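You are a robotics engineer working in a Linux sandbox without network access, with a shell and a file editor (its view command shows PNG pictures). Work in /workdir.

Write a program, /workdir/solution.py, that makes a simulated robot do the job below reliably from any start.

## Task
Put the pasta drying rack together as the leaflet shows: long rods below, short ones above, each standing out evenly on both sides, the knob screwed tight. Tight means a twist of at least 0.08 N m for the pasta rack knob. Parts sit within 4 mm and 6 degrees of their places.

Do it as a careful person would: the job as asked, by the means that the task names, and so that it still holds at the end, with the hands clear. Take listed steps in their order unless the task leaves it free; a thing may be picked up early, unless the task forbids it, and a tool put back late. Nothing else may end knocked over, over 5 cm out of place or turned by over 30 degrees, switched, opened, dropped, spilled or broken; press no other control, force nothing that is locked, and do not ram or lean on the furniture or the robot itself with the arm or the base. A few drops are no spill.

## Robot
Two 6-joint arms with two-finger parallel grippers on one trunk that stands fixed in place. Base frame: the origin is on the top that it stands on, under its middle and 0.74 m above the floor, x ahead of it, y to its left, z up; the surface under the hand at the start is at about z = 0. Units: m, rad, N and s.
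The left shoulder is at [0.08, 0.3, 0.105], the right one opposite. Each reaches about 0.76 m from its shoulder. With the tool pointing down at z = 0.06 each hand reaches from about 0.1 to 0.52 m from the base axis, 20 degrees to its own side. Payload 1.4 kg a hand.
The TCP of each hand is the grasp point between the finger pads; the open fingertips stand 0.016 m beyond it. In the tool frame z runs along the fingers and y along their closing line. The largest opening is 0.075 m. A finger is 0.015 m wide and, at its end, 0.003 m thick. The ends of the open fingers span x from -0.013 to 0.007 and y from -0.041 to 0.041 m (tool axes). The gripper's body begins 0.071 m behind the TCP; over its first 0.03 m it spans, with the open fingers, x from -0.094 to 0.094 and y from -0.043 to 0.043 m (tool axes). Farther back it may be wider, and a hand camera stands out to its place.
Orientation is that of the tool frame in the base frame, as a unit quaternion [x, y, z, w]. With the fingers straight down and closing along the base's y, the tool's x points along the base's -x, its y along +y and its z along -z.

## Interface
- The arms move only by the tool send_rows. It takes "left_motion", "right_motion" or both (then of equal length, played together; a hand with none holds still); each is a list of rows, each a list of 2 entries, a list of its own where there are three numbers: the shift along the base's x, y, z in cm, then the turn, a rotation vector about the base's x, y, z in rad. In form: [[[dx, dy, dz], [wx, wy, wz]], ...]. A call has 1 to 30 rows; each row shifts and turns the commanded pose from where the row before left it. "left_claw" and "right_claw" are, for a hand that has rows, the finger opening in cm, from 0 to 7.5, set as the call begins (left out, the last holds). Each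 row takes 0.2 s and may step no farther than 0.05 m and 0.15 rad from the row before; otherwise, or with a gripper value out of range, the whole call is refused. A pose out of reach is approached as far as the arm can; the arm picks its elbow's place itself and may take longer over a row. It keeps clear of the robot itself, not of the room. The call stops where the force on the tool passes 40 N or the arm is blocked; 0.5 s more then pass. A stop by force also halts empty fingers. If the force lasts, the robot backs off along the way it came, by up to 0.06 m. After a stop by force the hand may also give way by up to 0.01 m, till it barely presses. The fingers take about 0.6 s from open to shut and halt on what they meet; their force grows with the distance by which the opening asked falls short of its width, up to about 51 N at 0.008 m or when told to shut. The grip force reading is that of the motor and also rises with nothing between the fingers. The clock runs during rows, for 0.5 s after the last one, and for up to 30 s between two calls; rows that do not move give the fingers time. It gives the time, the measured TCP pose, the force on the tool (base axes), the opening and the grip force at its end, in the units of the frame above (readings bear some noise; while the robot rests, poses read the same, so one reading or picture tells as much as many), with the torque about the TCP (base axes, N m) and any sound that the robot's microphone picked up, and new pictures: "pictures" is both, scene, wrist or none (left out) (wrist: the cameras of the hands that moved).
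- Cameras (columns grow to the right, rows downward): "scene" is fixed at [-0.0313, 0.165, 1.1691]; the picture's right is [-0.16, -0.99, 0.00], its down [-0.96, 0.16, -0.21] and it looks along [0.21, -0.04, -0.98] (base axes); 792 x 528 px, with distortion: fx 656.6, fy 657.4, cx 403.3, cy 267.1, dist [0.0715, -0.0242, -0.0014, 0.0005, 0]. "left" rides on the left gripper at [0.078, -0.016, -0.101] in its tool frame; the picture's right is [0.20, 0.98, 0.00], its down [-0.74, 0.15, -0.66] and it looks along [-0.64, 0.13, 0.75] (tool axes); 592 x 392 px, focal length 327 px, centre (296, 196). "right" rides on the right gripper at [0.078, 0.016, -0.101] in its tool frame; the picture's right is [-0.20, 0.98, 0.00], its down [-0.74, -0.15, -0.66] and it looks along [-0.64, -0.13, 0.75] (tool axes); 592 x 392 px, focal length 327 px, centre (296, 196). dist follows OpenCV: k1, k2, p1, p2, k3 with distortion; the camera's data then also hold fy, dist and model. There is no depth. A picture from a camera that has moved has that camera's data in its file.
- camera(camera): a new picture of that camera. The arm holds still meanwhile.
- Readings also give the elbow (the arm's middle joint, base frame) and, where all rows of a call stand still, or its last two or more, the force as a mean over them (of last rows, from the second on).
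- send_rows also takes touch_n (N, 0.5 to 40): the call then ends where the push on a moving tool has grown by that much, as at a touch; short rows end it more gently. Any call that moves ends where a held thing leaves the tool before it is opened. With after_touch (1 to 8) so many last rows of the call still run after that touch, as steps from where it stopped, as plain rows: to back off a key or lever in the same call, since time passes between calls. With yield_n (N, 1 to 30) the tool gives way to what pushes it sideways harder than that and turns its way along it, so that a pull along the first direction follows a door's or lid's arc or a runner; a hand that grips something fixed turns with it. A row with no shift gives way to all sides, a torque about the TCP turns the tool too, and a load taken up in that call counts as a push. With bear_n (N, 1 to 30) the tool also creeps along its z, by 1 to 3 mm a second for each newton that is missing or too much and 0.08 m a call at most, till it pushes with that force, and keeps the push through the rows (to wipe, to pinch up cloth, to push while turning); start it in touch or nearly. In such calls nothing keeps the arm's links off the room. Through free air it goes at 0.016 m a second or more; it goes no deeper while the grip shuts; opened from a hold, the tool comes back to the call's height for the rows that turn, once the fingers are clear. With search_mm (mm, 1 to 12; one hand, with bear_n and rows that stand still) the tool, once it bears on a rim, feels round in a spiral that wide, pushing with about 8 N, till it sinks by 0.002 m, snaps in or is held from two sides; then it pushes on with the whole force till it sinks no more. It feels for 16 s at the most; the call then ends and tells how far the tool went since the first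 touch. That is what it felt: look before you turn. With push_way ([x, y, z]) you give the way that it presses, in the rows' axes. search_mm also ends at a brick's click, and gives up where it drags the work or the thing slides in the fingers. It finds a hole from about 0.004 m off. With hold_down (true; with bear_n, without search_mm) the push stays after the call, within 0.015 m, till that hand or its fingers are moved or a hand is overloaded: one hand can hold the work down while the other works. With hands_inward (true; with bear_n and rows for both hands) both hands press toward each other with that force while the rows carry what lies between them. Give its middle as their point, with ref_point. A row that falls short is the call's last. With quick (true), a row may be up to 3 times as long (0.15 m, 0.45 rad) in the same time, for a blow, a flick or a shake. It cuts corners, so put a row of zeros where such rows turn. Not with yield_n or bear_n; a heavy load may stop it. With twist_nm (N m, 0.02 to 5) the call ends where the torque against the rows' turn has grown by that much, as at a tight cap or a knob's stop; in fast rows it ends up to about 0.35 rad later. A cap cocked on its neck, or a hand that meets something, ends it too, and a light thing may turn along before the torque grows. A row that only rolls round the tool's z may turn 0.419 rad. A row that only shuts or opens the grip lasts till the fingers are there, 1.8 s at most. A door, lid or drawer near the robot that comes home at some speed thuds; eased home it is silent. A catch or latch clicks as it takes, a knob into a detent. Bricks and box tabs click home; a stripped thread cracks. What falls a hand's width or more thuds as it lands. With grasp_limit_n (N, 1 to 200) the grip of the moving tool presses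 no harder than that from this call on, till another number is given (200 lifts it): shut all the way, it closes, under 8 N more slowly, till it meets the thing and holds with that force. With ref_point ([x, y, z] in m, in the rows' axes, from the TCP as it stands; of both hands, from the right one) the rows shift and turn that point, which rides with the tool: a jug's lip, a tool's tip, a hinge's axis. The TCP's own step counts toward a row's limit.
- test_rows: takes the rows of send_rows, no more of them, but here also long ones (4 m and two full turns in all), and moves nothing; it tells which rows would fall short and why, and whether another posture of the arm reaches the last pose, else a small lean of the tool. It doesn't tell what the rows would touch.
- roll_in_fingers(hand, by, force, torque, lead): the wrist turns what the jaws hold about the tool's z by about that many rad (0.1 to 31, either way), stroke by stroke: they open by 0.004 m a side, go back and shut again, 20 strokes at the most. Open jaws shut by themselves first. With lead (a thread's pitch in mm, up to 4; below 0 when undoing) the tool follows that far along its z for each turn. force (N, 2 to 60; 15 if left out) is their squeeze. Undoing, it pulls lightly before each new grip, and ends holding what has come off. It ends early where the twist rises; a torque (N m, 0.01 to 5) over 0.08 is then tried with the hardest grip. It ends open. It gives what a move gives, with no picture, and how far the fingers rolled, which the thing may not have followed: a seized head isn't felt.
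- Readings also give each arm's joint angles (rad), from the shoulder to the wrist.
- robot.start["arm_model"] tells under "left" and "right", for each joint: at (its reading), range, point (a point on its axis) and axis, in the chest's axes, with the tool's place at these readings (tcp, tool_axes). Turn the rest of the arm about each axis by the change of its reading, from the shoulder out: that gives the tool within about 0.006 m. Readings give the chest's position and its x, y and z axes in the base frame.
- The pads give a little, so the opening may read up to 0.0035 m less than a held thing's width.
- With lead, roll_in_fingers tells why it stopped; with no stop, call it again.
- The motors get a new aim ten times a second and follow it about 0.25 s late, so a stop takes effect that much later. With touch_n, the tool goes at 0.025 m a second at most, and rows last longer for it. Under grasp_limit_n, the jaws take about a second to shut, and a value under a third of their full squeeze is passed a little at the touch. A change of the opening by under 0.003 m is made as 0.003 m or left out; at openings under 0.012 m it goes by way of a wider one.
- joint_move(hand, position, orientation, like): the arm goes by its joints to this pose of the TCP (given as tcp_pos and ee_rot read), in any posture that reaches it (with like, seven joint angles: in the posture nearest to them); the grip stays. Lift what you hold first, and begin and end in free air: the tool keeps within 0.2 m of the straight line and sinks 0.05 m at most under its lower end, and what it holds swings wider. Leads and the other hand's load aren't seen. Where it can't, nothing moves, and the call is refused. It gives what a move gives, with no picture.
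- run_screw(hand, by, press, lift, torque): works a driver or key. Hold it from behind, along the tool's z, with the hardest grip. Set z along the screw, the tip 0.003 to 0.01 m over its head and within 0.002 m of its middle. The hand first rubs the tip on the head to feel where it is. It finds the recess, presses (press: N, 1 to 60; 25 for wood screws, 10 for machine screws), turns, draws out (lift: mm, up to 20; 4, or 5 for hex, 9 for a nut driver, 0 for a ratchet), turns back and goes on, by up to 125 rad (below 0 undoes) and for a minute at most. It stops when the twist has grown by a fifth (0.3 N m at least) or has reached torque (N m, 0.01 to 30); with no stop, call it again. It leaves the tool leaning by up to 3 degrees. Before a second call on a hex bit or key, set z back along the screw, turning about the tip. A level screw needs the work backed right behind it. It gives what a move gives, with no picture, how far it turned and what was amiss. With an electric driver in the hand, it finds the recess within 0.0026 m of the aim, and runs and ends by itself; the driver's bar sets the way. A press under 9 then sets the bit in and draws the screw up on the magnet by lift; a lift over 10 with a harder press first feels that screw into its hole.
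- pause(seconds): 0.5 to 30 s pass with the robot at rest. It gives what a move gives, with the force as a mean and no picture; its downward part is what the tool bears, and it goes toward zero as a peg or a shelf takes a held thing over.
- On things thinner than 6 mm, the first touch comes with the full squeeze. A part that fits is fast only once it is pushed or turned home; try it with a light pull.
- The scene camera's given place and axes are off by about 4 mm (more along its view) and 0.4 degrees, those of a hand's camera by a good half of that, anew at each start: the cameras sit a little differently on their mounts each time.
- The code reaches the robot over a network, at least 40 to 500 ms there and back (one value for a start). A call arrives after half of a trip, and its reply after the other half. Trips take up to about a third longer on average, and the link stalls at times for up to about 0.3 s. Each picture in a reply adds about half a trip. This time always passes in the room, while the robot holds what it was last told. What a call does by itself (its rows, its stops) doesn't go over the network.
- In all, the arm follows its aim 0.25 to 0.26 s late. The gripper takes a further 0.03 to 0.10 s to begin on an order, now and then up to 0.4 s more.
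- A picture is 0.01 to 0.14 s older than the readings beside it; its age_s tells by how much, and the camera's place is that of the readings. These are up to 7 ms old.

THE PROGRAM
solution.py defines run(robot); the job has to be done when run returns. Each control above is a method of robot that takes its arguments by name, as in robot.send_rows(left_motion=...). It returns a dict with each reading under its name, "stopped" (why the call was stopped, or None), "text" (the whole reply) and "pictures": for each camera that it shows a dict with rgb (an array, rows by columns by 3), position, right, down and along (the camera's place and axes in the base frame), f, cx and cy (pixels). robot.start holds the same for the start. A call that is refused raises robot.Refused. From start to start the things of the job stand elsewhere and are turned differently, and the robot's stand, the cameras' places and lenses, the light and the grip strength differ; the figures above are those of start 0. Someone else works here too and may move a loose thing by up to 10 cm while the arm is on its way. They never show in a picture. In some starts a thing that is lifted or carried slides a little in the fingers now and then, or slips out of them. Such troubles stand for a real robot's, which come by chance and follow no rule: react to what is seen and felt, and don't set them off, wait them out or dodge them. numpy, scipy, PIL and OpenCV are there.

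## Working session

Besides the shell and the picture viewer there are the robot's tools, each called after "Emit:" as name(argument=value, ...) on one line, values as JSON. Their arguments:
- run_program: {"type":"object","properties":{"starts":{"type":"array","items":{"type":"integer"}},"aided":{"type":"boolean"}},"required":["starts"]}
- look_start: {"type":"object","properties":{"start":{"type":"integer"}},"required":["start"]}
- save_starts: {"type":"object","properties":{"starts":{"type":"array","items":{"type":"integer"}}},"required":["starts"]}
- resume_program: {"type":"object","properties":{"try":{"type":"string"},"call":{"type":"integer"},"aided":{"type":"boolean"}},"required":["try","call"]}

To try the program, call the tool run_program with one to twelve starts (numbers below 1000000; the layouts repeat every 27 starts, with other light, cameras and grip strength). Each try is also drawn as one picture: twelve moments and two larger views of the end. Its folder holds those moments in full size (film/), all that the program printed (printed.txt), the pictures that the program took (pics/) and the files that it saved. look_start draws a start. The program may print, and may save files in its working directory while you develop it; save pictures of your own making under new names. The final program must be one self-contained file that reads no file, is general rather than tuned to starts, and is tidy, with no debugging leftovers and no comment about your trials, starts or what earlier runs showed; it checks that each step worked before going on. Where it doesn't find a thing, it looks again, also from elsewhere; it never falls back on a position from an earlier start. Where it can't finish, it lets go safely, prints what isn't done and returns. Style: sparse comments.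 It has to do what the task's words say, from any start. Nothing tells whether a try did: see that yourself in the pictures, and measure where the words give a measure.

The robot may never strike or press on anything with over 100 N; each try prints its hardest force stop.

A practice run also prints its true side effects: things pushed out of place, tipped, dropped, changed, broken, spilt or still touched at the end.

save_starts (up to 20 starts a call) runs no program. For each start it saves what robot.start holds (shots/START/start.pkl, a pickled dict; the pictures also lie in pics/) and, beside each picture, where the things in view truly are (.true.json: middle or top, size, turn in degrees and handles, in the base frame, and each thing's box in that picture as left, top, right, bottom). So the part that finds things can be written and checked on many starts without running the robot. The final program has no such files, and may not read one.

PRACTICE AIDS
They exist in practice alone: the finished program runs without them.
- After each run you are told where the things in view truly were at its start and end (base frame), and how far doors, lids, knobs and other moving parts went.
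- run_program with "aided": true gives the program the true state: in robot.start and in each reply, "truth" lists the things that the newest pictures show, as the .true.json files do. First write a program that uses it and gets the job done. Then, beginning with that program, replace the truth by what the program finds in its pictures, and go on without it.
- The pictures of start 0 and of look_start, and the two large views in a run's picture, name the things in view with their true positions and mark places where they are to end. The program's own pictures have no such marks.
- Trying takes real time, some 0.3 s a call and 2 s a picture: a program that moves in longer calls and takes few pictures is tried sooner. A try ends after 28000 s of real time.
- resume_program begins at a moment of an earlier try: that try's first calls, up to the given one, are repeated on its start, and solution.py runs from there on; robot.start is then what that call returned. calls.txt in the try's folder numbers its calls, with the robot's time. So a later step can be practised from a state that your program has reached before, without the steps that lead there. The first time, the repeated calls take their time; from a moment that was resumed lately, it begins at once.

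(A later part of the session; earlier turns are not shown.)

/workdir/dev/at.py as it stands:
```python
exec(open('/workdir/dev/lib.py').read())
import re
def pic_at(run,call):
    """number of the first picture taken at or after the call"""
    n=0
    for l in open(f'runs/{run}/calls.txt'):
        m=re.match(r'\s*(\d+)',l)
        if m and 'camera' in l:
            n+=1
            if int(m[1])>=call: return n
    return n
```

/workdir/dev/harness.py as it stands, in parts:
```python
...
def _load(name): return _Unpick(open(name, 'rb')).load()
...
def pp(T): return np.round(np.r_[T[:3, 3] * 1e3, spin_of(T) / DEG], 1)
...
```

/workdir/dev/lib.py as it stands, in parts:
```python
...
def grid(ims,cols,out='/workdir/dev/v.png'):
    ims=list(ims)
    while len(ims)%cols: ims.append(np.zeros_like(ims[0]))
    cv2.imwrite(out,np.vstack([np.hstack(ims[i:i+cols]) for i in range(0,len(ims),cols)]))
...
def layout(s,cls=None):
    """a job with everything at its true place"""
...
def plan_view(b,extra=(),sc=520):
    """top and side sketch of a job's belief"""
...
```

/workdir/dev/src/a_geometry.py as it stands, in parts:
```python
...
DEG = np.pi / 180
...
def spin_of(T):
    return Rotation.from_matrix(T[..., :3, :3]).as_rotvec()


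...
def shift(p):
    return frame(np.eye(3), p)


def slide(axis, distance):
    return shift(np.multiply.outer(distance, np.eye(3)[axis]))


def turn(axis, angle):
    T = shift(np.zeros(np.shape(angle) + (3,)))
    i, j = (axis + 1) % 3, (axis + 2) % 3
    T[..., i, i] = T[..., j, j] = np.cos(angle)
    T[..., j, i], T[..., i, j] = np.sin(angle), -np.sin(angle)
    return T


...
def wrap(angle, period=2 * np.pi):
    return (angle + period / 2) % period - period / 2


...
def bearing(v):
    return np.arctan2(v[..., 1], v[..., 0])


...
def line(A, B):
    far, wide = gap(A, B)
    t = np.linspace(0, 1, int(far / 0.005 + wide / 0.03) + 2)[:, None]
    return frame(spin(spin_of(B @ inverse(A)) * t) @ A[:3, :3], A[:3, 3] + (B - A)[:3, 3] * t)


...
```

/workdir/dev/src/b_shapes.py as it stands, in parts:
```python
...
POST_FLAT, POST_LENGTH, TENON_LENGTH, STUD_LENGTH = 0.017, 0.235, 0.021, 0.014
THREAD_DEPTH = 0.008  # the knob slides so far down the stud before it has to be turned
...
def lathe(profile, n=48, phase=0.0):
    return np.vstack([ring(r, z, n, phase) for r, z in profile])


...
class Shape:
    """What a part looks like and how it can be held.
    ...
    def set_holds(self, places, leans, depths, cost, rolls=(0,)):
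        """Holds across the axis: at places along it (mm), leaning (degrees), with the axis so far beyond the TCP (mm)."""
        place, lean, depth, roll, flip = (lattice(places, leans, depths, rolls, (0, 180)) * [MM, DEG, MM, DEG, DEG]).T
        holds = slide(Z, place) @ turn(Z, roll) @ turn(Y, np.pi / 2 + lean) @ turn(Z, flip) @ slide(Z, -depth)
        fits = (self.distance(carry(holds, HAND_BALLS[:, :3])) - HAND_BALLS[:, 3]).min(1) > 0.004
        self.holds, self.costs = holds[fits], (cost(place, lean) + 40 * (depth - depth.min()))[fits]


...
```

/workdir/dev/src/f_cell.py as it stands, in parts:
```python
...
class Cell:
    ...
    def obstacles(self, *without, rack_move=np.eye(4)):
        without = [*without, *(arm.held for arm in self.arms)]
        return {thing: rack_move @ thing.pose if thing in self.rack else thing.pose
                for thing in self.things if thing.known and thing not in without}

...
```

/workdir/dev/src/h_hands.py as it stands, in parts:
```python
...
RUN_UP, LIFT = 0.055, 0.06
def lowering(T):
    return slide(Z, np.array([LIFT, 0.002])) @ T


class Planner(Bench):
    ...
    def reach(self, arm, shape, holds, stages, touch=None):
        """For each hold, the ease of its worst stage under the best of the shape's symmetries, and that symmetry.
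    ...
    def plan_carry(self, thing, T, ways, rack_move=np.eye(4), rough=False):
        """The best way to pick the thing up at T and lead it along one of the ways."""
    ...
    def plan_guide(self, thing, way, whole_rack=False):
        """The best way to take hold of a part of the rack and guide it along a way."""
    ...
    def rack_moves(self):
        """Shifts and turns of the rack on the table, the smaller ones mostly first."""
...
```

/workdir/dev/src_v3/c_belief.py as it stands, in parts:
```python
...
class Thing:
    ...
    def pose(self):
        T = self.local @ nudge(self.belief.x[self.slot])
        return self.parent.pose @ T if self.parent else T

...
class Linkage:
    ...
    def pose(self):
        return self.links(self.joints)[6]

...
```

```bash
cd /workdir && cat dev/harness.py && cat dev/lib.py && cat dev/t44.py && cat dev/dry.py
```

```text
# ================================================================ DEV HARNESS
import pickle as _pk, time as _time, os as _os, traceback as _tb
np.set_printoptions(precision=4, suppress=True, linewidth=200)
class _Pick(_pk.Pickler):
    def persistent_id(s, o):
        if isinstance(o, _Rec): return 'ROBOT'
        if isinstance(o, type) and globals().get(o.__name__) is o and o.__module__ == Thing.__module__: return o.__name__
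class _Unpick(_pk.Unpickler):
    def persistent_load(s, n): return _G.get('robot') if n == 'ROBOT' else globals()[n]
def _save(name, o):
    with open(name, 'wb') as f: _Pick(f, 2).dump(o)
def _load(name): return _Unpick(open(name, 'rb')).load()
_G = dict(n=0, pic=0, t=0, truth=None)
class _Rec:
    def __init__(s, r): s.r = r; s.start = r.start; s.Refused = r.Refused; _G['robot'] = s; _G['truth'] = r.start.get('truth')
    def __getattr__(s, name):
        def f(**k):
            o = getattr(s.r, name)(**k); _G['n'] += 1; _G['t'] = o.get('time_s', _G['t']); _G['last'] = o
            if o.get('truth'): _G['truth'] = o['truth']
            odd = {a: b for a, b in o.items() if b is not None and a not in ('text', 'truth', 'pictures', 'time_s') and not a.startswith(('left_', 'right_', 'chest')) and 'joints allow' not in a}
            if odd and name != 'camera': log('  !!', odd)
            return o
        return f
def log(*a):
    with open('log.txt', 'a') as f: print(f"[{_G['n']} {_G['t']:.0f}s]", *a, file=f)
def overlay(view, matches, sc=2):
    im = cv2.resize(np.clip(view.rgb, 0, 255).astype(np.uint8)[:, :, ::-1], None, fx=sc, fy=sc, interpolation=cv2.INTER_CUBIC)
    for m in matches:
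        uv = view.project(carry(m.thing.pose, m.points))[0]; r = m.misfit()[0]
        for u, ok in zip(uv, m.found & (abs(r) < 1.2)):
            cv2.circle(im, tuple(int(c) for c in np.round(((u.clip(-999, 9999) + 0.5) * sc - 0.5) * 8)), 8 if sc > 1 else 4, (0, 255, 0) if ok else (255, 0, 255), -1, cv2.LINE_AA, 3)
    return im
def _instrument():
    global fit
    _fit, _picture = fit, Cell.picture
    def picture(self, arm=None):
        v = _picture(self, arm); _G['pic'] += 1; v.id = _G['pic']; v.fits = 0
        _os.makedirs('dbg', exist_ok=True); _save(f'dbg/{v.id:03d}.pkl', (self, v.camera, _G['last']))
        cv2.imwrite(f'dbg/{v.id:03d}.jpg', overlay(v, [], 1)); return v
    def fit2(view, things, others, *a, **k):
        before = [inverse(view.camera.pose) @ t.pose for t in things]
        ms, s = _fit(view, things, others, *a, **k); view.fits += 1
        log(f'   fit {view.id}.{view.fits} {view.camera.name} surprise {s:.0f}', ' | '.join(f"{m.thing.name} n{len(m.kind)} {m.share(OUTLINE):.2f}/{m.ends() if isinstance(m.thing.shape, Rod) else m.share(HOLE_RIM):.2f} d{gap(b, inverse(view.pose) @ m.thing.pose)[0] * 1e3:.1f}" for m, b in zip(ms, before)))
        cv2.imwrite(f'dbg/{view.id:03d}.jpg' if view.fits == 1 else f'dbg/{view.id:03d}_{view.fits}.jpg', overlay(view, ms)); return ms, s
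    fit, Cell.picture = fit2, picture
def checkpoint(job, name):
    _save(f"ck_{name}.pkl", job); log('CHECKPOINT', name)
def truth(name):
    return [(t['centre'], t['yaw'], t['tilt']) for t in _G['truth'] or [] if t['name'].endswith(name)]
def restore(robot, path):
    _instrument(); _Rec(robot); b = _load('/workdir/runs/' + path + '.pkl'); b = b[0] if isinstance(b, tuple) else b; b.__class__ = Job
    for a in b.arms: a.note(robot.start)
    return b
def pp(T): return np.round(np.r_[T[:3, 3] * 1e3, spin_of(T) / DEG], 1)
def trace_settle():
    _send = Arm.send
    def send(s, aims, *a, **k):
        before = s.read.copy(); r = _send(s, aims, *a, **k)
        log('      send', s.name[0], len(aims), 'lead', np.round((joints_for(s.side, aims[-2]) - before) * 1e3, 1), 'rest', np.round((joints_for(s.side, aims[-1]) - before) * 1e3, 1), 'went', np.round((s.read - before) * 1e3, 1)); return r
    Arm.send = send
import glob,pickle,sys,os,json,time
os.environ['OPENBLAS_NUM_THREADS']='1'
for f in sorted(glob.glob('/workdir/dev/src/*.py'))+['/workdir/dev/harness.py']: exec(compile(open(f).read(),f,'exec'))
log=print
def grid(ims,cols,out='/workdir/dev/v.png'):
    ims=list(ims)
    while len(ims)%cols: ims.append(np.zeros_like(ims[0]))
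    cv2.imwrite(out,np.vstack([np.hstack(ims[i:i+cols]) for i in range(0,len(ims),cols)]))
def moment(run,i):
    job,cam,o=_load(f'{run}/dbg/{i:03d}.pkl'); arm=cam.parent
    return job,View(o['pictures'][cam.name],cam,job.arms),o
class Fake:
    def __init__(s,n): s.start=pickle.load(open(f'/workdir/shots/{n}/start.pkl','rb'))
def old_view(b,run,i):
    """replays picture i of an old run into bench b"""
    job,cam,o=_load(f'{run}/dbg/{i:03d}.pkl')
    for a,c in zip(b.arms,job.arms): a.take_reading(c.read); a.trail=c.trail; a.terms=a.error_terms(a.read,a.trail); a.opening=c.opening
    arm={a.name:a for a in b.arms}.get(cam.name)
    return View(o['pictures'][cam.name],arm.camera if arm else b.scene_camera,b.arms),o
def truths(s):
    th={}
    for f in glob.glob(f'/workdir/shots/{s}/pics/*.true.json'):
        for t in json.load(open(f))['things']: th[(t['name'],tuple(t['centre']))]=t
    if s==3: th[1]=dict(name='leaflet',centre=[0.651,0.392,0],yaw=-94)
    if s==26: th[1]=dict(name='leaflet',centre=[0.66,0.40,0],yaw=-90)
    return list(th.values())
def layout(s,cls=None):
    """a job with everything at its true place"""
    b=(cls or Job)(Fake(s)); th=truths(s); g=lambda n:[t for t in th if t['name'].endswith(n)]
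    P=lambda t,d=0:shift(np.array(t['centre'])*[1,1,0])@turn(Z,(t['yaw']+d)*DEG); z=spread(1,0.3)
    b.foot.put(P(g('foot')[0]),z); b.knob.put(P(g('knob')[0]),z); b.post.put(P(g('post')[0],41)@b.post.shape.restings[0],z)
    b.leaflet.put(P(g('leaflet')[0],90)@slide(X,-0.0965),z)
    for rest,rods,n in zip(b.rests,(b.rods[:4],b.rods[4:]),('long drying rod','short drying rod')):
        rest.put(P(sorted(g(n),key=lambda t:t['centre'][0])[1]),z)
        for rod,T in zip(rods,rest.pose@rest.shape.seats): rod.put(T,z,rest)
    b.widen_bounds()
    for a in b.arms: a.take_reading(PARKS[0].copy())
    return b
def zoom(v,p,half=40,sc=7,things=(),pts=()):
    c=v.project(np.array(p))[0]; M=np.array([[sc,0,sc*(half-c[0])],[0,sc,sc*(half-c[1])]])
    im=cv2.warpAffine(v.rgb.clip(0,255).astype(np.uint8)[:,:,::-1],M,(2*half*sc,)*2,flags=cv2.INTER_CUBIC)
    U=[contour(v,t,[t])[1] for t in things]+([v.project(np.array(pts))[0]] if len(pts) else [])
    for uv in U:
        for u in uv: cv2.circle(im,tuple(int(x) for x in (M@np.r_[u,1]).clip(-1e4,1e4)),1,(0,255,0),-1)
    return im
def assemble(b,n=7):
    z=spread(1,0.3); b.post.put(b.foot.pose@slide(Z,FOOT_HEIGHT),z,b.foot)
    for rod,H in list(zip(b.rods,HOLES))[:n]: rod.put(b.post.pose@H,z,b.post)
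def plan_view(b,extra=(),sc=520):
    """top and side sketch of a job's belief"""
    ims=[]
    for view in (0,1):
        im=np.full((520 if view==0 else 330,760,3),255,np.uint8)
        P=(lambda p:(int(380-p[1]*sc),int(400-p[0]*sc))) if view==0 else (lambda p:(int(380-p[1]*sc),int(320-p[2]*sc)))
        for t in b.things:
            if t.known:
                for s in t.shape.solids: cv2.polylines(im,[cv2.convexHull(np.array([P(p) for p in carry(t.pose,s)]))],True,(0,90,160),1)
        for balls,c in [(MAST,(0,0,0))]+[(a.balls(load=a.load()),c) for a,c in zip(b.arms,((200,0,0),(0,150,0)))]+[(e,(0,0,255)) for e in extra]:
            for q in balls: cv2.circle(im,P(q),int(q[3]*sc),c,1)
        ims.append(im)
    return np.vstack(ims)
exec(open('/workdir/dev/lib.py').read())
for f in sorted(glob.glob('runs/029_*/ck_fit_knob.pkl')+glob.glob('runs/027_*/ck_fit_rod6.pkl')):
    b=_load(f); out=[]
    for k in range(3):
        b.foot.displace(turn(Z,15*DEG))
        out.append(' '.join(f'{b.plan_guide(r,r.pose@slide(Z,np.linspace(0,0.003,20))).score*100:2.0f}' for r in map(b.rod_at,range(7))))
    print(f[5:16],np.round(b.foot.pose[:2,3],2),' | '.join(out))
exec(open('/workdir/dev/lib.py').read())
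Arm.FRICTION=Arm.LOAD_FRICTION=Arm.DROOP=np.zeros(6); Arm.STIFFNESS=np.ones(6)*1e9
EV=[]
def send(s,aims,opening=None):
    s.take_reading(joints_for(s.side,aims[-1])); s.aim=aims[-1]; _G['t']+=0.2*len(aims)+0.8
    if opening is not None:
        s.opening=opening
        if opening==0:
            t=min([t for t in s.cell.things if isinstance(t.shape,Shape)],key=lambda t:t.shape.distance(carry(inverse(t.pose)@s.pose,0.006*EZ))); s.opening=t.shape.width
Arm.send=send; Arm.learn=lambda *a:None
class V:
    def __init__(s,c): s.camera=c; s.pose=c.pose
def picture(s,arm=None): _G['pic']+=1; return V(arm.camera if arm else s.scene_camera)
Cell.picture=picture
Cell.track=lambda s,v,*t:{x:1 for x in t}
class M: ends=lambda s:1
_leave=Job.leave
def leave(s,j,p,d): _leave(s,j,p@slide(Z,0.005*(isinstance(j.thing.shape,Rod) and s.dice.random()<0.3)),d)
Job.leave=leave
Bench.track_rack=lambda s,v:{x:M() for x in s.rack}
def study(s,t): t.loosen(spread(5,3)); t.ground(); return True
Bench.study=study
Thing.doubt_from=lambda *a:np.zeros(3)
def tighten(s,plan):
    EV.append(f'orbit{gap(plan.way[0],plan.way[-1])[1]/DEG:.0f}{plan.arm.name[0]}'); s.park(s.other(plan.arm)); s.take(s.knob,plan); s.release(plan.arm)
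Job.tighten=tighten
_lift,_guide,_lay=Hands.lift,Hands.guide,Hands.lay_down
def lift(s,t,p): EV.append(f'{t.name[0]}{p.arm.name[0].upper()}{p.score*100:.0f}'); _lift(s,t,p)
def guide(s,t,p,press=0): g=gap(p.way[0],p.way[-1]); EV.append(f'<{t.name[0]} {g[0]*100:.0f}cm {g[1]/DEG:.0f}>'); _guide(s,t,p,press)
def lay(s,a,T): EV.append('LAY'); _lay(s,a,T)
Hands.lift,Hands.guide,Hands.lay_down=lift,guide,lay
for n in map(int,sys.argv[1:]):
    b=layout(n); EV.clear(); t0=time.time(); _G['t']=_G['pic']=0
    b.post.displace(turn(Z,int(os.environ.get('ROLL',0))*np.pi/4))
    def att(f,*a):
        for k in range(int(os.environ.get("TRIES",1))):
            try:
                if k: b.recover()
                return f(*a)
            except Setback as e:
                if not k: _save(f'/tmp/fail{n}.pkl',b)
                EV.append(f'!!{e} @{_tb.extract_tb(e.__traceback__)[-3].name}/{_tb.extract_tb(e.__traceback__)[-2].name}!!')
        raise Setback
    try:
        att(b.fit_post)
        for i in range(7): att(b.fit_rod,i)
        att(b.fit_knob); att(b.even_rods); b.stand_clear()
    except Setback: EV.append('FAILED')
    print(n,' '.join(EV),f"| sim {_G['t']:.0f} pics {_G['pic']} cpu {time.time()-t0:.0f}",flush=True)
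```

```bash
cd /workdir && ls runs/030_start30 | head -40; grep -n "guide\|lift \|SETBACK" runs/030_start30/log.txt | cut -c1-200
```

```text
calls.txt
ck_fit_post.pkl
ck_fit_rod0.pkl
ck_fit_rod1.pkl
ck_fit_rod2.pkl
ck_fit_rod3.pkl
ck_fit_rod4.pkl
ck_fit_rod5.pkl
ck_fit_rod6.pkl
ck_stand_clear.pkl
ck_survey.pkl
dbg
film
film.png
log.txt
pics
printed.txt
solution.py
100:[35 105s] lift post right 0.54 hold [ -2.9   0.  115.6   0.  102.    0. ]
107:[44 126s] lift done [ -1.    0.4 117.6  -0.2 100.8  -0.3] w 33.6
147:[68 195s] lift long rod left 0.74 hold [  -2.9    0.  -134.7  110.8    0.   141.8]
158:[80 222s] lift done [  -1.8   -0.4 -136.3  111.    -0.6  141.5] w 10.9
209:[107 286s] lift long rod left 0.32 hold [-10.7   0.  -45.3 141.8   0.  110.8]
217:[116 305s] lift done [ -12.5    0.2  -44.6 -142.6   -0.2 -109.3] w 10.6
282:[148 394s] guide post left 0.75 hold [ -0.   -2.6 116.4 -89.3  89.3  53.7] by [ 0.1 -0.   0.  -0.1  0.1 25. ]
301:[165 446s] lift long rod left 0.74 hold [  -2.9    0.  -111.8  141.8    0.   110.8]
311:[178 473s] lift done [  -2.    -0.7 -110.9  141.5    0.1  110.8] w 10.9
376:[209 552s] lift long rod left 0.79 hold [ -2.9   0.  -48.7 110.8   0.  141.8]
386:[220 576s] lift done [ -1.7  -0.4 -50.  110.4   0.  141.8] w 10.9
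448:[250 652s] lift short rod right 0.73 hold [ -3.    0.  -94.  127.3   0.  127.3]
457:[262 682s] lift done [ -2.6  -0.1 -94.5 126.6   0.5 127.7] w 10.9
509:[289 744s] guide post left 0.56 hold [ -1.6  -1.6 212.  -51.3 123.7  22.8] by [ 0.1  0.1 -0.  -0.   0.3 25. ]
528:[304 788s] lift short rod left 0.66 hold [ -2.9   0.  -93.3 141.8   0.  110.8]
537:[314 811s] lift done [ -5.2  -0.2 -93.1 141.4   0.1 111.1] w 10.9
643:[359 916s] SETBACK the short rod does not go in @ run/run/attempt/attempt/fit_rod/thread_rod 
675:[378 976s] lift short rod left 0.66 hold [ -2.9   0.  -93.3 141.8   0.  110.8]
683:[389 997s] lift done [ -3.5  -0.3 -93.2 140.    0.5 112.7] w 10.9
745:[418 1073s] guide post left 0.39 hold [ -2.2   0.  212.    0.  132.    0. ] by [44.4 50.7 -0.4  0.2  0.3 50. ]
771:[434 1145s] lift short rod left 0.40 hold [-10.7   0.  -79.8   0.  104.    0. ]
781:[446 1175s] lift done [-12.    0.  -78.6   0.  104.4   0.1] w 10.6
919:[484 1282s] SETBACK no hand can bring the knob to its place @ run/attempt/attempt/fit_knob/start_knob/fetch 
1012:[492 1324s] SETBACK no hand can bring the knob to its place @ run/attempt/attempt/fit_knob/start_knob/fetch 
1145:[502 1368s] SETBACK no hand can bring the knob to its place @ run/attempt/attempt/fit_knob/start_knob/fetch 
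1285:[513 1421s] SETBACK no hand can bring the knob to its place @ run/attempt/attempt/fit_knob/start_knob/fetch 
```

```bash
cd /workdir && cat > dev/t45.py <<'E'
exec(open('/workdir/dev/lib.py').read())
b=_load('runs/030_start30/ck_fit_rod6.pkl')
b0=_load('runs/030_start30/ck_survey.pkl')
grid([plan_view(b0),plan_view(b)],2)
for j in (b0,b):
  k=j.knob; T=k.pose; ob=j.obstacles(k)
  print(pp(k.pose),pp(j.foot.pose))
  for arm in j.arms:
    for st in ([(T,0,ob)],[(T,0,ob),(T,RUN_UP,ob)],[(T,0,ob),(T,RUN_UP,ob),(lowering(T)[0],0,ob)],[(T,0,{})]):
        print(arm.name,np.round(j.reach(arm,k.shape,k.shape.holds,st)[0],2))
for n in range(27):
    j=layout(n); k=j.knob; T=k.pose; ob=j.obstacles(k)
    print(n,np.round(T[:2,3],2),np.round(j.foot.pose[:2,3],2),[round(j.reach(arm,k.shape,k.shape.holds,[(T,0,ob),(T,RUN_UP,ob),(lowering(T)[0],0,ob)])[0].max(),2) for arm in j.arms])
E
python dev/t45.py
```

```text
[588.6 105.9   0.    0.    0.    0. ] [313.6 250.    0.   -0.   -0.  -68.7]
left [-0.13 -0.33 -0.98 -0.99 -0.9  -0.9  -0.59 -0.51  0.12 -0.18  0.27 -0.06  0.59  0.25  0.59  0.19 -1.14 -0.19 -1.14 -1.14]
left [-0.47 -1.5  -0.98 -0.99 -0.9  -0.9  -0.59 -0.51  0.12 -0.18  0.27 -0.06  0.59  0.24  0.59 -0.09 -1.14 -1.14 -1.14 -1.14]
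left [-0.47 -1.5  -0.98 -0.99 -0.9  -0.9  -0.59 -0.51  0.12 -0.18  0.27 -0.06  0.59 -0.12  0.45 -0.09 -1.14 -1.14 -1.14 -1.14]
left [-0.13 -0.33 -0.98 -0.99 -0.9  -0.9  -0.59 -0.51  0.12 -0.18  0.27 -0.06  0.59  0.25  0.59  0.19 -1.14 -0.19 -1.14 -1.14]
right [-0.99 -2.54 -0.98 -1.17 -0.9  -1.17 -0.59 -1.17 -1.17 -1.17 -1.17 -1.17 -1.17 -1.17 -1.17 -1.17 -1.17 -1.17 -1.17 -1.17]
right [-0.99 -2.54 -0.98 -1.17 -0.9  -1.17 -0.59 -1.17 -1.17 -1.17 -1.17 -1.17 -1.17 -1.17 -1.17 -1.17 -1.17 -1.17 -1.17 -1.17]
right [-0.99 -2.54 -0.98 -1.17 -0.2  -1.17 -0.59 -1.17 -1.17 -1.17 -1.17 -1.17 -1.17 -1.17 -1.17 -1.17 -1.17 -1.17 -1.17 -1.17]
right [-0.99 -2.54 -0.98 -1.17 -0.9  -1.17 -0.59 -1.17 -1.17 -1.17 -1.17 -1.17 -1.17 -1.17 -1.17 -1.17 -1.17 -1.17 -1.17 -1.17]
[588.6 105.9   0.    0.    0.    0. ] [372.4 253.9   0.2  -0.   -0.   23.9]
left [-0.14 -0.49 -0.98 -0.99 -0.9  -0.9  -0.59 -0.55 -0.16 -0.18 -0.23 -0.14 -0.24 -0.15 -0.37 -0.12 -1.15 -0.22 -1.15 -1.15]
left [-0.47 -1.51 -0.98 -0.99 -0.9  -0.9  -0.59 -0.55 -0.16 -0.18 -0.23 -0.14 -0.24 -0.15 -0.37 -0.12 -1.15 -1.15 -1.15 -1.15]
left [-0.47 -1.51 -0.98 -0.99 -0.9  -0.9  -0.59 -0.55 -0.16 -0.18 -0.21 -0.14 -0.24 -0.15 -0.3  -0.12 -1.15 -1.15 -1.15 -1.15]
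left [-0.14 -0.49 -0.98 -0.99 -0.9  -0.9  -0.59 -0.55  0.12 -0.18  0.27 -0.06  0.59  0.25  0.59  0.16 -1.15 -0.22 -1.15 -1.15]
right [-0.99 -2.41 -0.98 -1.14 -0.9  -1.14 -0.59 -1.14 -1.14 -1.14 -1.14 -1.14 -1.14 -1.14 -1.14 -1.14 -1.14 -1.14 -1.14 -1.14]
right [-0.99 -2.41 -0.98 -1.14 -0.9  -1.14 -0.59 -1.14 -1.14 -1.14 -1.14 -1.14 -1.14 -1.14 -1.14 -1.14 -1.14 -1.14 -1.14 -1.14]
right [-0.99 -2.42 -0.98 -1.14 -0.37 -1.14 -0.59 -1.14 -1.14 -1.14 -1.14 -1.14 -1.14 -1.14 -1.14 -1.14 -1.14 -1.14 -1.14 -1.14]
right [-0.99 -2.41 -0.98 -1.14 -0.9  -1.14 -0.59 -1.14 -1.14 -1.14 -1.14 -1.14 -1.14 -1.14 -1.14 -1.14 -1.14 -1.14 -1.14 -1.14]
0 [ 0.44 -0.46] [ 0.27 -0.08] [np.float64(-1.18), np.float64(0.69)]
1 [ 0.29 -0.34] [0.22 0.15] [np.float64(-0.3), np.float64(0.69)]
2 [ 0.2  -0.45] [0.26 0.06] [np.float64(-0.99), np.float64(0.69)]
3 [0.59 0.11] [0.32 0.25] [np.float64(0.59), np.float64(-0.59)]
4 [ 0.26 -0.4 ] [0.22 0.06] [np.float64(-0.98), np.float64(0.69)]
5 [ 0.35 -0.49] [ 0.25 -0.08] [np.float64(-1.18), np.float64(0.69)]
6 [ 0.36 -0.5 ] [0.19 0.04] [np.float64(-1.18), np.float64(0.69)]
7 [ 0.29 -0.44] [0.2 0. ] [np.float64(-1.18), np.float64(0.69)]
8 [ 0.19 -0.26] [ 0.29 -0.05] [np.float64(-0.01), np.float64(0.55)]
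9 [ 0.18 -0.18] [0.25 0.06] [np.float64(0.54), np.float64(0.69)]
10 [ 0.63 -0.25] [0.31 0.05] [np.float64(-1.18), np.float64(0.59)]
11 [ 0.52 -0.03] [0.27 0.09] [np.float64(0.59), np.float64(0.59)]
12 [ 0.26 -0.21] [0.39 0.24] [np.float64(0.54), np.float64(0.69)]
13 [ 0.46 -0.13] [ 0.26 -0.02] [np.float64(0.57), np.float64(0.69)]
14 [ 0.24 -0.28] [0.21 0.18] [np.float64(0.02), np.float64(0.69)]
15 [ 0.34 -0.57] [ 0.39 -0.04] [np.float64(-1.18), np.float64(0.69)]
16 [ 0.52 -0.31] [0.28 0.04] [np.float64(-0.99), np.float64(0.69)]
17 [ 0.57 -0.39] [ 0.29 -0.06] [np.float64(-1.18), np.float64(0.59)]
18 [ 0.37 -0.37] [0.33 0.04] [np.float64(-0.95), np.float64(0.69)]
19 [ 0.3  -0.41] [0.38 0.04] [np.float64(-0.02), np.float64(0.69)]
20 [ 0.33 -0.4 ] [0.32 0.06] [np.float64(-0.99), np.float64(0.69)]
21 [ 0.38 -0.46] [0.3  0.04] [np.float64(-1.18), np.float64(0.69)]
22 [ 0.64 -0.46] [ 0.39 -0.26] [np.float64(-1.18), np.float64(0.27)]
23 [ 0.2  -0.56] [ 0.26 -0.27] [np.float64(-1.18), np.float64(0.69)]
24 [0.48 0.05] [0.32 0.23] [np.float64(0.64), np.float64(0.56)]
25 [ 0.3  -0.39] [0.23 0.06] [np.float64(-0.93), np.float64(0.69)]
26 [ 0.08 -0.11] [0.38 0.16] [np.float64(0.64), np.float64(0.64)]
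```

View /workdir/dev/v.png

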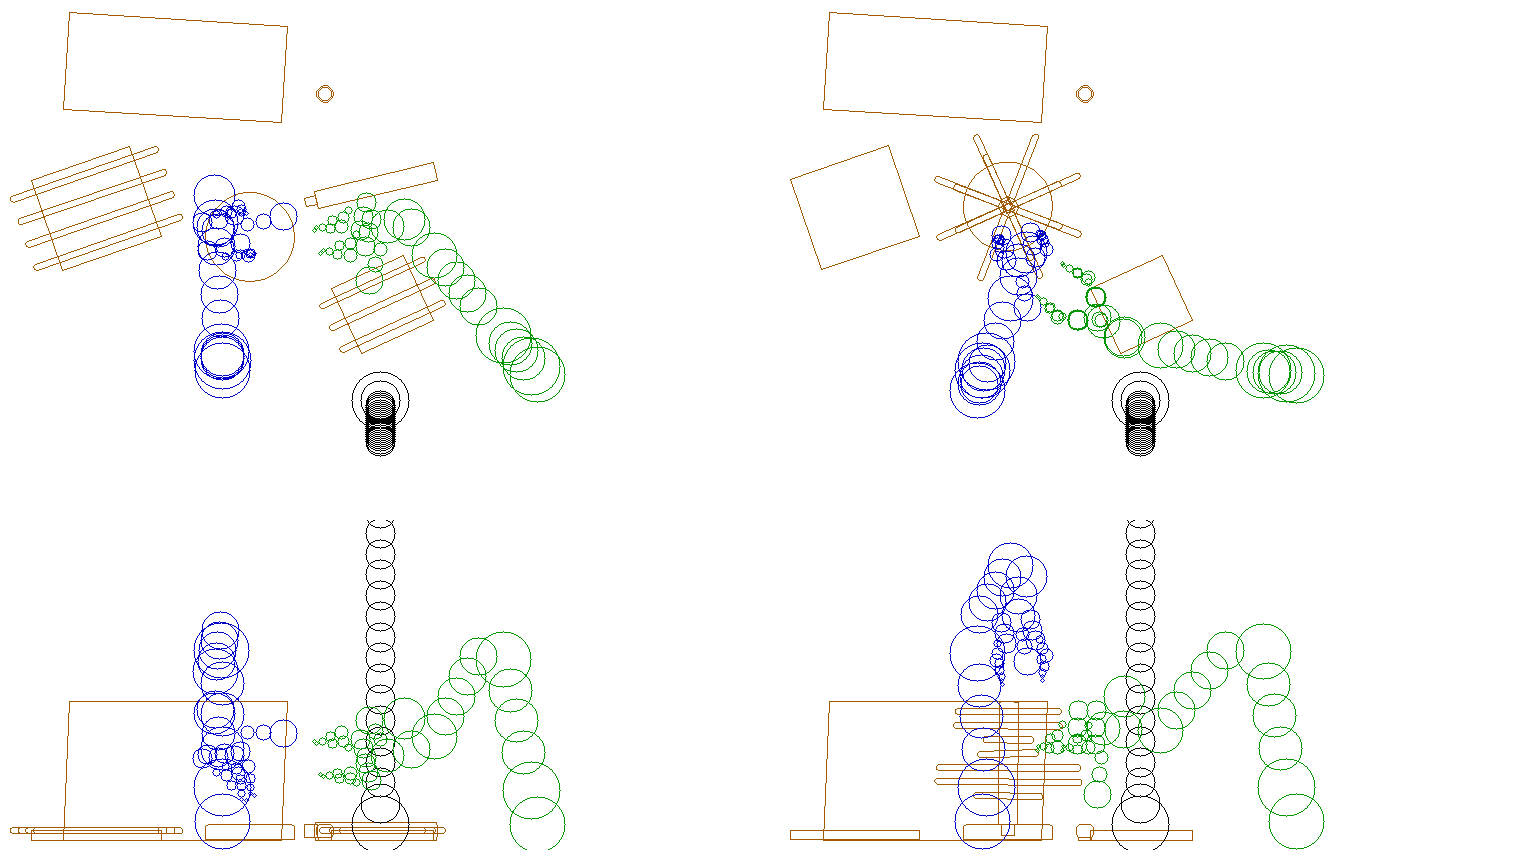

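```bash
cd /workdir && cat > dev/t46.py <<'E'
exec(open('/workdir/dev/lib.py').read())
b=_load('runs/030_start30/ck_fit_rod6.pkl')
k=b.knob; top = POST_LENGTH + STUD_LENGTH
way = slide(Z, top - np.array([-0.025, THREAD_DEPTH, THREAD_DEPTH, THREAD_DEPTH])) @ turn(Z, np.array([0, 0, -30, -60]) * DEG)
ways=b.post.pose@way[None]
sh=b.post.shape
ms=b.rack_moves(); print(len(ms))
res=[]
for M in ms:
    if abs(spin_of(M)[2])>0.01: continue
    ob=b.obstacles(k,rack_move=M); T=k.pose
    pick=max(b.reach(arm,k.shape,k.shape.holds,[(T,0,ob),(T,RUN_UP,ob),(lowering(T)[0],0,ob)])[0].max() for arm in b.arms)
    res.append((M,np.round(((M@b.foot.pose)-b.foot.pose)[:2,3],2),round(pick,2),round(b.plan_carry(k,k.pose,ways,M).score,2),round(b.plan_guide(b.post,line(b.post.pose,M@b.post.pose),True).score,2)))
sh.set_holds((115, 145, 175, 210,225), (-25, 0, 12, 28, 42,60,75,90), (3, 9), rolls=range(0, 180, 15), cost=lambda place, lean: 3 * (place - 0.115) + 0.1 * abs(lean))
sh.firm = abs(wrap(bearing(sh.holds[:, :3, 1]), np.pi / 4)) < DEG
for M,*r in res: print(*r,round(b.plan_guide(b.post,line(b.post.pose,M@b.post.pose),True).score,2))
E
python dev/t46.py
```

```text
181
[ 0.   -0.03] -0.12 0 0 0.12
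[-0.03  0.03] 0.17 0.22 0 0.12
[0.03 0.  ] 0.19 0.25 0 0.12
[0.   0.03] 0.27 0.36 0 0.12
[-0.06  0.  ] 0.12 0.06 0 0.12
[-0.03  0.  ] 0.08 0 0 0.12
[ 0.03 -0.06] -0.12 0 0 0.12
[-0.06 -0.03] -0.12 0 0 0.12
[0.03 0.06] 0.59 0.36 0 0.12
[0.03 0.03] 0.53 0.36 0 0.12
[ 0.03 -0.03] -0.12 0 0 0.12
[-0.06 -0.06] -0.11 0 0 0.12
[-0.03 -0.03] -0.12 0 0 0.12
[ 0.   -0.06] -0.12 0 0 0.12
[-0.03 -0.06] -0.12 0 0 0.12
[-0.03 -0.09] -0.05 0 0 0.12
[0.   0.06] 0.59 0.28 0 0.12
[ 0.03 -0.09] -0.12 0 0 0.12
[-0.03  0.06] 0.43 0.16 0 0.12
[ 0.   -0.09] -0.09 0 0 0.12
[-0.06  0.03] 0.02 0.03 0 0.12
[-0.06  0.06] 0.14 0 0 0.12
[0.03 0.09] 0.59 0.29 0 0.12
[-0.09 -0.06] -0.12 0 0 0.12
[-0.06 -0.09] 0.03 0.04 0 0.12
```

```bash
cd /workdir && cat > dev/t46.py <<'E'
exec(open('/workdir/dev/lib.py').read())
for f in sorted(glob.glob('runs/030_*/ck_fit_rod6.pkl')):
    b=_load(f); sh=b.post.shape; out=[]
    for place,lean in ((210,42),(210,65),(210,90),(222,42),(222,55),(222,70),(222,90)):
        sh.set_holds((place,), (lean,), (3,), rolls=range(0, 180, 45), cost=lambda place, lean: 0*lean); sh.firm=True
        out.append(round(float(b.plan_guide(b.post,line(b.post.pose,shift([0.03,0.0,0])@b.post.pose),True).score),2))
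    print(f[5:16],np.round(b.foot.pose[:2,3],2),out)
E
python dev/t46.py
```

```text
030_start28 [0.31 0.18] [0.0, 0.0, 0.0, 0.0, 0.0, 0.0, 0.0]
030_start29 [0.24 0.1 ] [0.0, 0.0, 0.0, 0.04, 0.11, 0.0, 0.0]
030_start30 [0.37 0.25] [0.0, 0.0, 0.0, 0.0, 0.0, 0.0, 0.0]
030_start35 [ 0.33 -0.04] [0.0, 0.0, 0.0, 0.0, 0.17, 0.0, 0.0]
030_start39 [0.39 0.23] [0.0, 0.0, 0.0, 0.0, 0.0, 0.0, 0.0]
030_start41 [0.28 0.17] [0.0, 0.0, 0.0, 0.0, 0.0, 0.0, 0.0]
030_start47 [0.33 0.05] [0.0, 0.0, 0.0, 0.0, 0.0, 0.0, 0.0]
030_start48 [0.29 0.07] [0.0, 0.0, 0.0, 0.0, 0.0, 0.0, 0.0]
030_start49 [ 0.41 -0.28] [0.0, 0.0, 0.0, 0.0, 0.0, 0.0, 0.0]
030_start50 [ 0.32 -0.32] [0.0, 0.0, 0.0, 0.0, 0.0, 0.0, 0.0]
030_start51 [0.31 0.23] [0.0, 0.0, 0.0, 0.0, 0.0, 0.0, 0.0]
030_start52 [0.22 0.07] [0.0, 0.0, 0.0, 0.0, 0.0, 0.0, 0.0]
```

```bash
cd /workdir && cat > dev/t47.py <<'E'
exec(open('/workdir/dev/lib.py').read())
class C: pass
for n in range(27):
    j=layout(n); k=j.knob; T=k.pose; out=[]
    for m in (0,0.03,0.06,0.09):
        c=C(); c.shape=Shape('',[lathe([(0.15+m,0),(0.15+m,0.175)]),lathe([(0.11+m,0),(0.11+m,0.26)])],None)
        ob={**j.obstacles(k,j.post,*j.rods),c:j.foot.pose}
        out.append(round(float(max(j.reach(arm,k.shape,k.shape.holds,[(T,0,ob),(T,RUN_UP,ob),(lowering(T)[0],0,ob)])[0].max() for arm in j.arms)),2))
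    print(n,np.round(T[:2,3],2),np.round(j.foot.pose[:2,3],2),out)
E
python dev/t47.py; for d in runs/030_*; do python - <<E
exec(open('/workdir/dev/lib.py').read())
print('$d',*[np.round(_load('$d/ck_'+n+'.pkl').foot.pose[:2,3],2) for n in ('survey','fit_post','fit_rod3','fit_rod6')])
E
done
```

```text
0 [ 0.44 -0.46] [ 0.27 -0.08] [0.69, 0.69, 0.69, 0.4]
1 [ 0.29 -0.34] [0.22 0.15] [0.69, 0.69, 0.69, 0.69]
2 [ 0.2  -0.45] [0.26 0.06] [0.69, 0.69, 0.69, 0.69]
3 [0.59 0.11] [0.32 0.25] [-0.01, -0.01, -0.01, -0.01]
4 [ 0.26 -0.4 ] [0.22 0.06] [0.69, 0.69, 0.69, 0.69]
5 [ 0.35 -0.49] [ 0.25 -0.08] [0.69, 0.69, 0.69, 0.27]
6 [ 0.36 -0.5 ] [0.19 0.04] [0.69, 0.69, 0.69, 0.69]
7 [ 0.29 -0.44] [0.2 0. ] [0.69, 0.69, 0.69, 0.69]
8 [ 0.19 -0.26] [ 0.29 -0.05] [0.55, 0.53, -0.02, -0.02]
9 [ 0.18 -0.18] [0.25 0.06] [0.69, 0.69, 0.22, -0.0]
10 [ 0.63 -0.25] [0.31 0.05] [0.59, 0.59, 0.59, 0.59]
11 [ 0.52 -0.03] [0.27 0.09] [0.59, 0.59, 0.59, 0.27]
12 [ 0.26 -0.21] [0.39 0.24] [0.69, 0.69, 0.69, 0.69]
13 [ 0.46 -0.13] [ 0.26 -0.02] [0.65, 0.28, -0.05, -0.05]
14 [ 0.24 -0.28] [0.21 0.18] [0.69, 0.69, 0.69, 0.69]
15 [ 0.34 -0.57] [ 0.39 -0.04] [0.69, 0.69, 0.69, 0.69]
16 [ 0.52 -0.31] [0.28 0.04] [0.69, 0.69, 0.69, 0.69]
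17 [ 0.57 -0.39] [ 0.29 -0.06] [0.61, 0.61, 0.61, 0.61]
18 [ 0.37 -0.37] [0.33 0.04] [0.69, 0.69, 0.69, 0.69]
19 [ 0.3  -0.41] [0.38 0.04] [0.69, 0.69, 0.69, 0.69]
20 [ 0.33 -0.4 ] [0.32 0.06] [0.69, 0.69, 0.69, 0.69]
21 [ 0.38 -0.46] [0.3  0.04] [0.69, 0.69, 0.69, 0.69]
22 [ 0.64 -0.46] [ 0.39 -0.26] [-0.08, -0.08, -0.08, -0.08]
23 [ 0.2  -0.56] [ 0.26 -0.27] [0.46, -0.0, -0.0, -0.0]
24 [0.48 0.05] [0.32 0.23] [0.59, 0.47, -0.0, -0.0]
25 [ 0.3  -0.39] [0.23 0.06] [0.69, 0.69, 0.69, 0.69]
26 [ 0.08 -0.11] [0.38 0.16] [0.64, 0.64, 0.6, 0.6]
runs/030_start28 [0.22 0.15] [0.25 0.15] [0.28 0.18] [0.31 0.18]
runs/030_start29 [0.26 0.06] [0.26 0.06] [0.25 0.06] [0.24 0.1 ]
runs/030_start30 [0.31 0.25] [0.31 0.25] [0.31 0.25] [0.37 0.25]
runs/030_start35 [ 0.29 -0.05] [ 0.33 -0.04] [ 0.33 -0.04] [ 0.33 -0.04]
runs/030_start39 [0.39 0.25] [0.39 0.24] [0.39 0.24] [0.39 0.23]
runs/030_start41 [0.21 0.18] [0.28 0.17] [0.28 0.17] [0.28 0.17]
runs/030_start47 [0.32 0.06] [0.32 0.06] [0.33 0.06] [0.33 0.05]
runs/030_start48 [0.3  0.04] [0.3  0.04] [0.28 0.05] [0.29 0.07]
runs/030_start49 [ 0.39 -0.26] [ 0.39 -0.26] [ 0.39 -0.27] [ 0.41 -0.28]
runs/030_start50 [ 0.26 -0.27] [ 0.3  -0.27] [ 0.31 -0.27] [ 0.32 -0.32]
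runs/030_start51 [0.31 0.23] [0.31 0.23] [0.31 0.24] [0.31 0.23]
runs/030_start52 [0.23 0.06] [0.23 0.06] [0.22 0.07] [0.22 0.07]
```

```bash
cd /workdir && cat dev/t28.py; grep -n -B6 -A2 "SETBACK the left arm stopped\|SETBACK the right arm stopped" runs/030_start28/log.txt runs/030_start50/log.txt | cut -c1-420
```

```text
exec(open('/workdir/dev/at.py').read())
ims=[]
for spec in sys.argv[1:]:
    run,call=spec.split(':'); i=pic_at(run,int(call)+1); b=_load(f'runs/{run}/dbg/{i:03d}.pkl')[0]; ims.append(plan_view(b))
    for a in b.arms:
        o=b.other(a); B=a.balls(load=a.load())[:ARM_END-2]; g=ball_gaps(B,MAST); h=ball_gaps(B,o.balls(load=o.load()))
        th={t.name:(t.shape.distance(carry(inverse(T),B[:,:3]))-B[:,3]) for t,T in b.obstacles().items()}; k=min(th,key=lambda k:th[k].min())
        print(spec,i,a.name,np.round(a.joints,2),'room',round(joint_room(a.joints),2),'clear',np.round(b.clearance(a,a.joints,b.obstacles())*1e3),'mast',g.argmin(),round(g.min()*1e3),np.round(B[g.argmin()]*1e3),'other',h.argmin(),round(h.min()*1e3),k,th[k].argmin(),round(th[k].min()*1e3))
grid(ims,3); im=cv2.imread('dev/v.png'); cv2.imwrite('dev/v.png',cv2.resize(im,None,fx=0.7,fy=0.7,interpolation=cv2.INTER_AREA))
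runs/030_start28/log.txt-230-[100 301s] glance done False progress [-7.   0.8] doubt [0.32 0.39 0.26]
runs/030_start28/log.txt-231-[101 305s] settle done progress [-4.4  0.2] doubt [0.51 0.78 0.44]
runs/030_start28/log.txt-232-[103 308s]    fit 38.1 right surprise 2 post n151 0.92/0.85 d0.8 | foot n118 0.88/0.00 d0.2
runs/030_start28/log.txt-233-[103 308s]    fit 38.2 right surprise 2 post n151 0.92/0.85 d0.8 | foot n118 0.88/0.00 d0.2
runs/030_start28/log.txt-234-[103 308s] glance done True progress [9.  0.3] doubt [0.68 0.58 0.3 ]
runs/030_start28/log.txt-235-[105 313s]   !! {'left hand out of reach, approached as far as the arm can': "row 4 (row 4: the arm would meet the robot's body; short by 0.009 m and 0.035 rad)"}
runs/030_start28/log.txt:236:[105 313s] SETBACK the left arm stopped: out of reach @ attempt/fit_post/glide/follow/drive/send 
runs/030_start28/log.txt-237-      TRUTH foot(251,153,15 y148 t0) post(254,152,144 y-32 t1) knob(291,-343,16 y-105 t0)
runs/030_start28/log.txt-238-[105 313s] leave progress [25.5  8.1] doubt [0.92 1.15 0.68]
runs/030_start28/log.txt-239-[105 313s] release left
runs/030_start28/log.txt-240-[107 316s]   !! {'left hand out of reach, approached as far as the arm can': "row 1 (row 1: the arm would meet the robot's body; short by 0.035 m and 0.14 rad)"}
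runs/030_start28/log.txt:241:[107 316s] SETBACK the left arm stopped: out of reach @ release/glide/follow/drive/send 
runs/030_start28/log.txt-242-      TRUTH foot(251,153,15 y148 t0) post(252,152,144 y-32 t1) knob(291,-343,16 y-105 t0)
runs/030_start28/log.txt-243-[107 316s] recover 
--
runs/030_start28/log.txt-626-[340 933s] glance done False progress [-24.8  15.2] doubt [3.52 1.2  2.65]
runs/030_start28/log.txt-627-[342 940s]    fit 121.1 right surprise 12 long rod n77 1.00/1.00 d1.1 | foot n31 0.97/0.00 d2.2 | post n126 0.99/0.97 d2.0 | long rod n49 0.98/0.93 d2.0 | long rod n16 1.00/0.58 d1.5 | long rod n62 0.92/0.75 d1.4
runs/030_start28/log.txt-628-[342 940s]    fit 121.2 right surprise 12 long rod n77 1.00/1.00 d1.1 | foot n31 0.97/0.00 d2.2 | post n126 0.99/0.97 d2.0 | long rod n49 0.98/0.93 d2.0 | long rod n16 1.00/0.58 d1.5 | long rod n62 0.92/0.75 d1.4
runs/030_start28/log.txt-629-[342 940s] glance done True progress [-24.   13.9] doubt [2.5  1.13 1.26]
runs/030_start28/log.txt-630-[343 944s] settle done progress [-7.4  1. ] doubt [2.54 1.15 1.27]
runs/030_start28/log.txt-631-[345 957s]   !! {'right hand out of reach, approached as far as the arm can': 'row 13 (row 13: the arm would meet the other arm; short by 0.007 m and 0.017 rad)'}
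runs/030_start28/log.txt:632:[345 957s] SETBACK the right arm stopped: out of reach @ look_round/look_at/move/travel/drive/send 
runs/030_start28/log.txt-633-      TRUTH foot(283,183,15 y175 t0) post(283,183,144 y-5 t0) lrod(284,184,139 y85 t36) lrod(395,51,167 y129 t77) lrod(284,183,112 y40 t56) lrod(281,183,85 y176 t54) knob(291,-343,16 y-105 t0)
runs/030_start28/log.txt-634-[346 958s]   !! {'right hand out of reach, approached as far as the arm can': 'row 4 (row 4: the arm would meet the other arm; short by 0.014 m and 0.052 rad)'}
runs/030_start28/log.txt:635:[346 958s] SETBACK the right arm stopped: out of reach @ look_round/look_at/move/travel/drive/send 
runs/030_start28/log.txt-636-      TRUTH foot(283,183,15 y175 t0) post(283,183,144 y-5 t0) lrod(284,184,139 y85 t36) lrod(395,51,167 y129 t77) lrod(284,183,112 y40 t56) lrod(281,183,85 y176 t54) knob(291,-343,16 y-105 t0)
runs/030_start28/log.txt-637-[347 959s]   !! {'right hand out of reach, approached as far as the arm can': 'row 1 (row 1: the arm would meet the other arm; short by 0.01 m and 0.035 rad)'}
runs/030_start28/log.txt:638:[347 959s] SETBACK the right arm stopped: out of reach @ look_round/look_at/move/travel/drive/send 
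runs/030_start28/log.txt-639-      TRUTH foot(283,183,15 y175 t0) post(283,183,144 y-5 t0) lrod(284,184,139 y85 t36) lrod(395,50,167 y129 t77) lrod(284,183,112 y40 t56) lrod(281,183,85 y176 t54) knob(291,-343,16 y-105 t0)
runs/030_start28/log.txt-640-[347 959s] SETBACK no free way for the right arm @ thread_rod/present/look_round/look_at/move 
runs/030_start28/log.txt-641-      TRUTH foot(283,183,15 y175 t0) post(283,183,144 y-5 t0) lrod(284,184,139 y85 t36) lrod(395,50,167 y129 t77) lrod(284,183,112 y40 t56) lrod(281,183,85 y176 t54) knob(291,-343,16 y-105 t0)
runs/030_start28/log.txt-642-[348 962s]   !! {'right hand out of reach, approached as far as the arm can': 'row 1 (row 1: the arm would meet the other arm; short by 0.021 m and 0.035 rad)'}
runs/030_start28/log.txt:643:[348 962s] SETBACK the right arm stopped: out of reach @ look_round/look_at/move/travel/drive/send 
runs/030_start28/log.txt-644-      TRUTH foot(283,183,15 y175 t0) post(283,183,144 y-5 t0) lrod(284,184,139 y85 t36) lrod(394,51,167 y129 t77) lrod(284,183,112 y40 t56) lrod(281,183,85 y176 t54) knob(291,-343,16 y-105 t0)
runs/030_start28/log.txt-645-[351 972s]    fit 122.1 right surprise 10 long rod n77 0.97/1.00 d1.2 | foot n20 1.00/0.00 d0.5 | post n152 1.00/0.97 d0.6 | long rod n37 0.95/0.73 d0.7 | long rod n23 1.00/0.67 d0.8 | long rod n93 0.87/0.77 d0.9
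--
runs/030_start28/log.txt-840-[463 1283s]    fit 162.1 right surprise 21 short rod n61 0.31/0.36 d19.8
runs/030_start28/log.txt-841-[463 1283s]    fit 162.2 right surprise 1 short rod n27 0.26/0.63 d6.6
runs/030_start28/log.txt-842-[463 1283s]    fit 162.3 right surprise 1 short rod n29 0.14/0.00 d3.9
runs/030_start28/log.txt-843-[463 1283s]    fit 162.4 right surprise 1 short rod n33 0.30/0.82 d4.3
runs/030_start28/log.txt-844-[463 1283s] lay_down right [ 424.1 -391.     6.    -6.1   89.9    6.1]
runs/030_start28/log.txt-845-[464 1286s]   !! {'stopped': 'stopped in row 8 (right hand): the held thing left the tool; the commanded pose is now the measured one', 'heard': 'thud', 'stopped in row 8 (right hand)': 'the held thing left the tool; the commanded pose is now the measured one'}
runs/030_start28/log.txt:846:[464 1286s] SETBACK the right arm stopped: stopped in row 8 (right hand): the held thing left the tool; the commanded pose is now the measured one @ lay_down/move/travel/drive/send 
runs/030_start28/log.txt-847-      TRUTH foot(292,185,15 y174 t0) post(292,185,144 y-6 t0) lrod(292,186,139 y85 t36) lrod(293,184,166 y130 t72) lrod(292,185,112 y39 t54) lrod(290,185,85 y172 t54) srod(192,55,6 y-168 t10) srod(292,185,193 y-6 t54) knob(291,-343,16 y-105 t0)
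runs/030_start28/log.txt-848-[464 1286s] recover 
--
runs/030_start28/log.txt-957-[530 1469s]    fit 186.2 left surprise 0 short rod n52 0.98/1.00 d0.9
runs/030_start28/log.txt-958-[532 1476s]    fit 187.1 right surprise 1 short rod n109 0.98/1.00 d0.7
runs/030_start28/log.txt-959-[532 1476s]    fit 187.2 right surprise 1 short rod n109 0.98/1.00 d0.7
runs/030_start28/log.txt-960-[532 1476s] lift done [-11.9   0.1 -68.4   0.4 104.   -0.4] w 10.9
runs/030_start28/log.txt-961-[532 1476s] present short rod
runs/030_start28/log.txt-962-[533 1482s]   !! {'stopped': 'stopped in row 20 (left hand): the held thing left the tool; the commanded pose is now the measured one', 'heard': 'thud, thud', 'stopped in row 20 (left hand)': 'the held thing left the tool; the commanded pose is now the measured one'}
runs/030_start28/log.txt:963:[533 1482s] SETBACK the left arm stopped: stopped in row 20 (left hand): the held thing left the tool; the commanded pose is now the measured one @ present/move/travel/drive/send 
runs/030_start28/log.txt-964-      TRUTH foot(292,185,15 y174 t0) post(292,185,144 y-6 t0) lrod(292,186,139 y85 t36) lrod(293,184,166 y130 t72) lrod(292,185,112 y39 t54) lrod(290,185,85 y172 t54) srod(312,-11,6 y176 t54) srod(292,185,220 y-141 t55) srod(292,185,193 y-5 t54) knob(291,-343,16 y-105 t0)
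runs/030_start28/log.txt-965-[533 1482s] recover 
--
runs/030_start50/log.txt-196-[83 248s] lift post right 0.88 hold [ -2.6   0.  116.4   0.  118.    0. ]
runs/030_start50/log.txt-197-[86 260s]    fit 30.1 right surprise 6 post n268 1.00/0.86 d2.1
runs/030_start50/log.txt-198-[86 260s]    fit 30.2 right surprise 6 post n268 1.00/0.86 d2.1
runs/030_start50/log.txt-199-[88 263s]    fit 31.1 right surprise 3 post n284 1.00/0.84 d1.2
runs/030_start50/log.txt-200-[88 263s]    fit 31.2 right surprise 3 post n284 1.00/0.84 d1.2
runs/030_start50/log.txt-201-[90 266s]   !! {'right hand out of reach, approached as far as the arm can': 'row 3 (row 3: the arm would meet the other arm; short by 0.004 m and 0.0 rad)'}
runs/030_start50/log.txt:202:[90 266s] SETBACK the right arm stopped: out of reach @ grasp/take/glide/follow/drive/send 
runs/030_start50/log.txt-203-      TRUTH foot(304,-267,15 y-39 t0) post(475,-370,17 y50 t90) knob(205,-565,16 y41 t0)
runs/030_start50/log.txt-204-[90 266s] recover 
```

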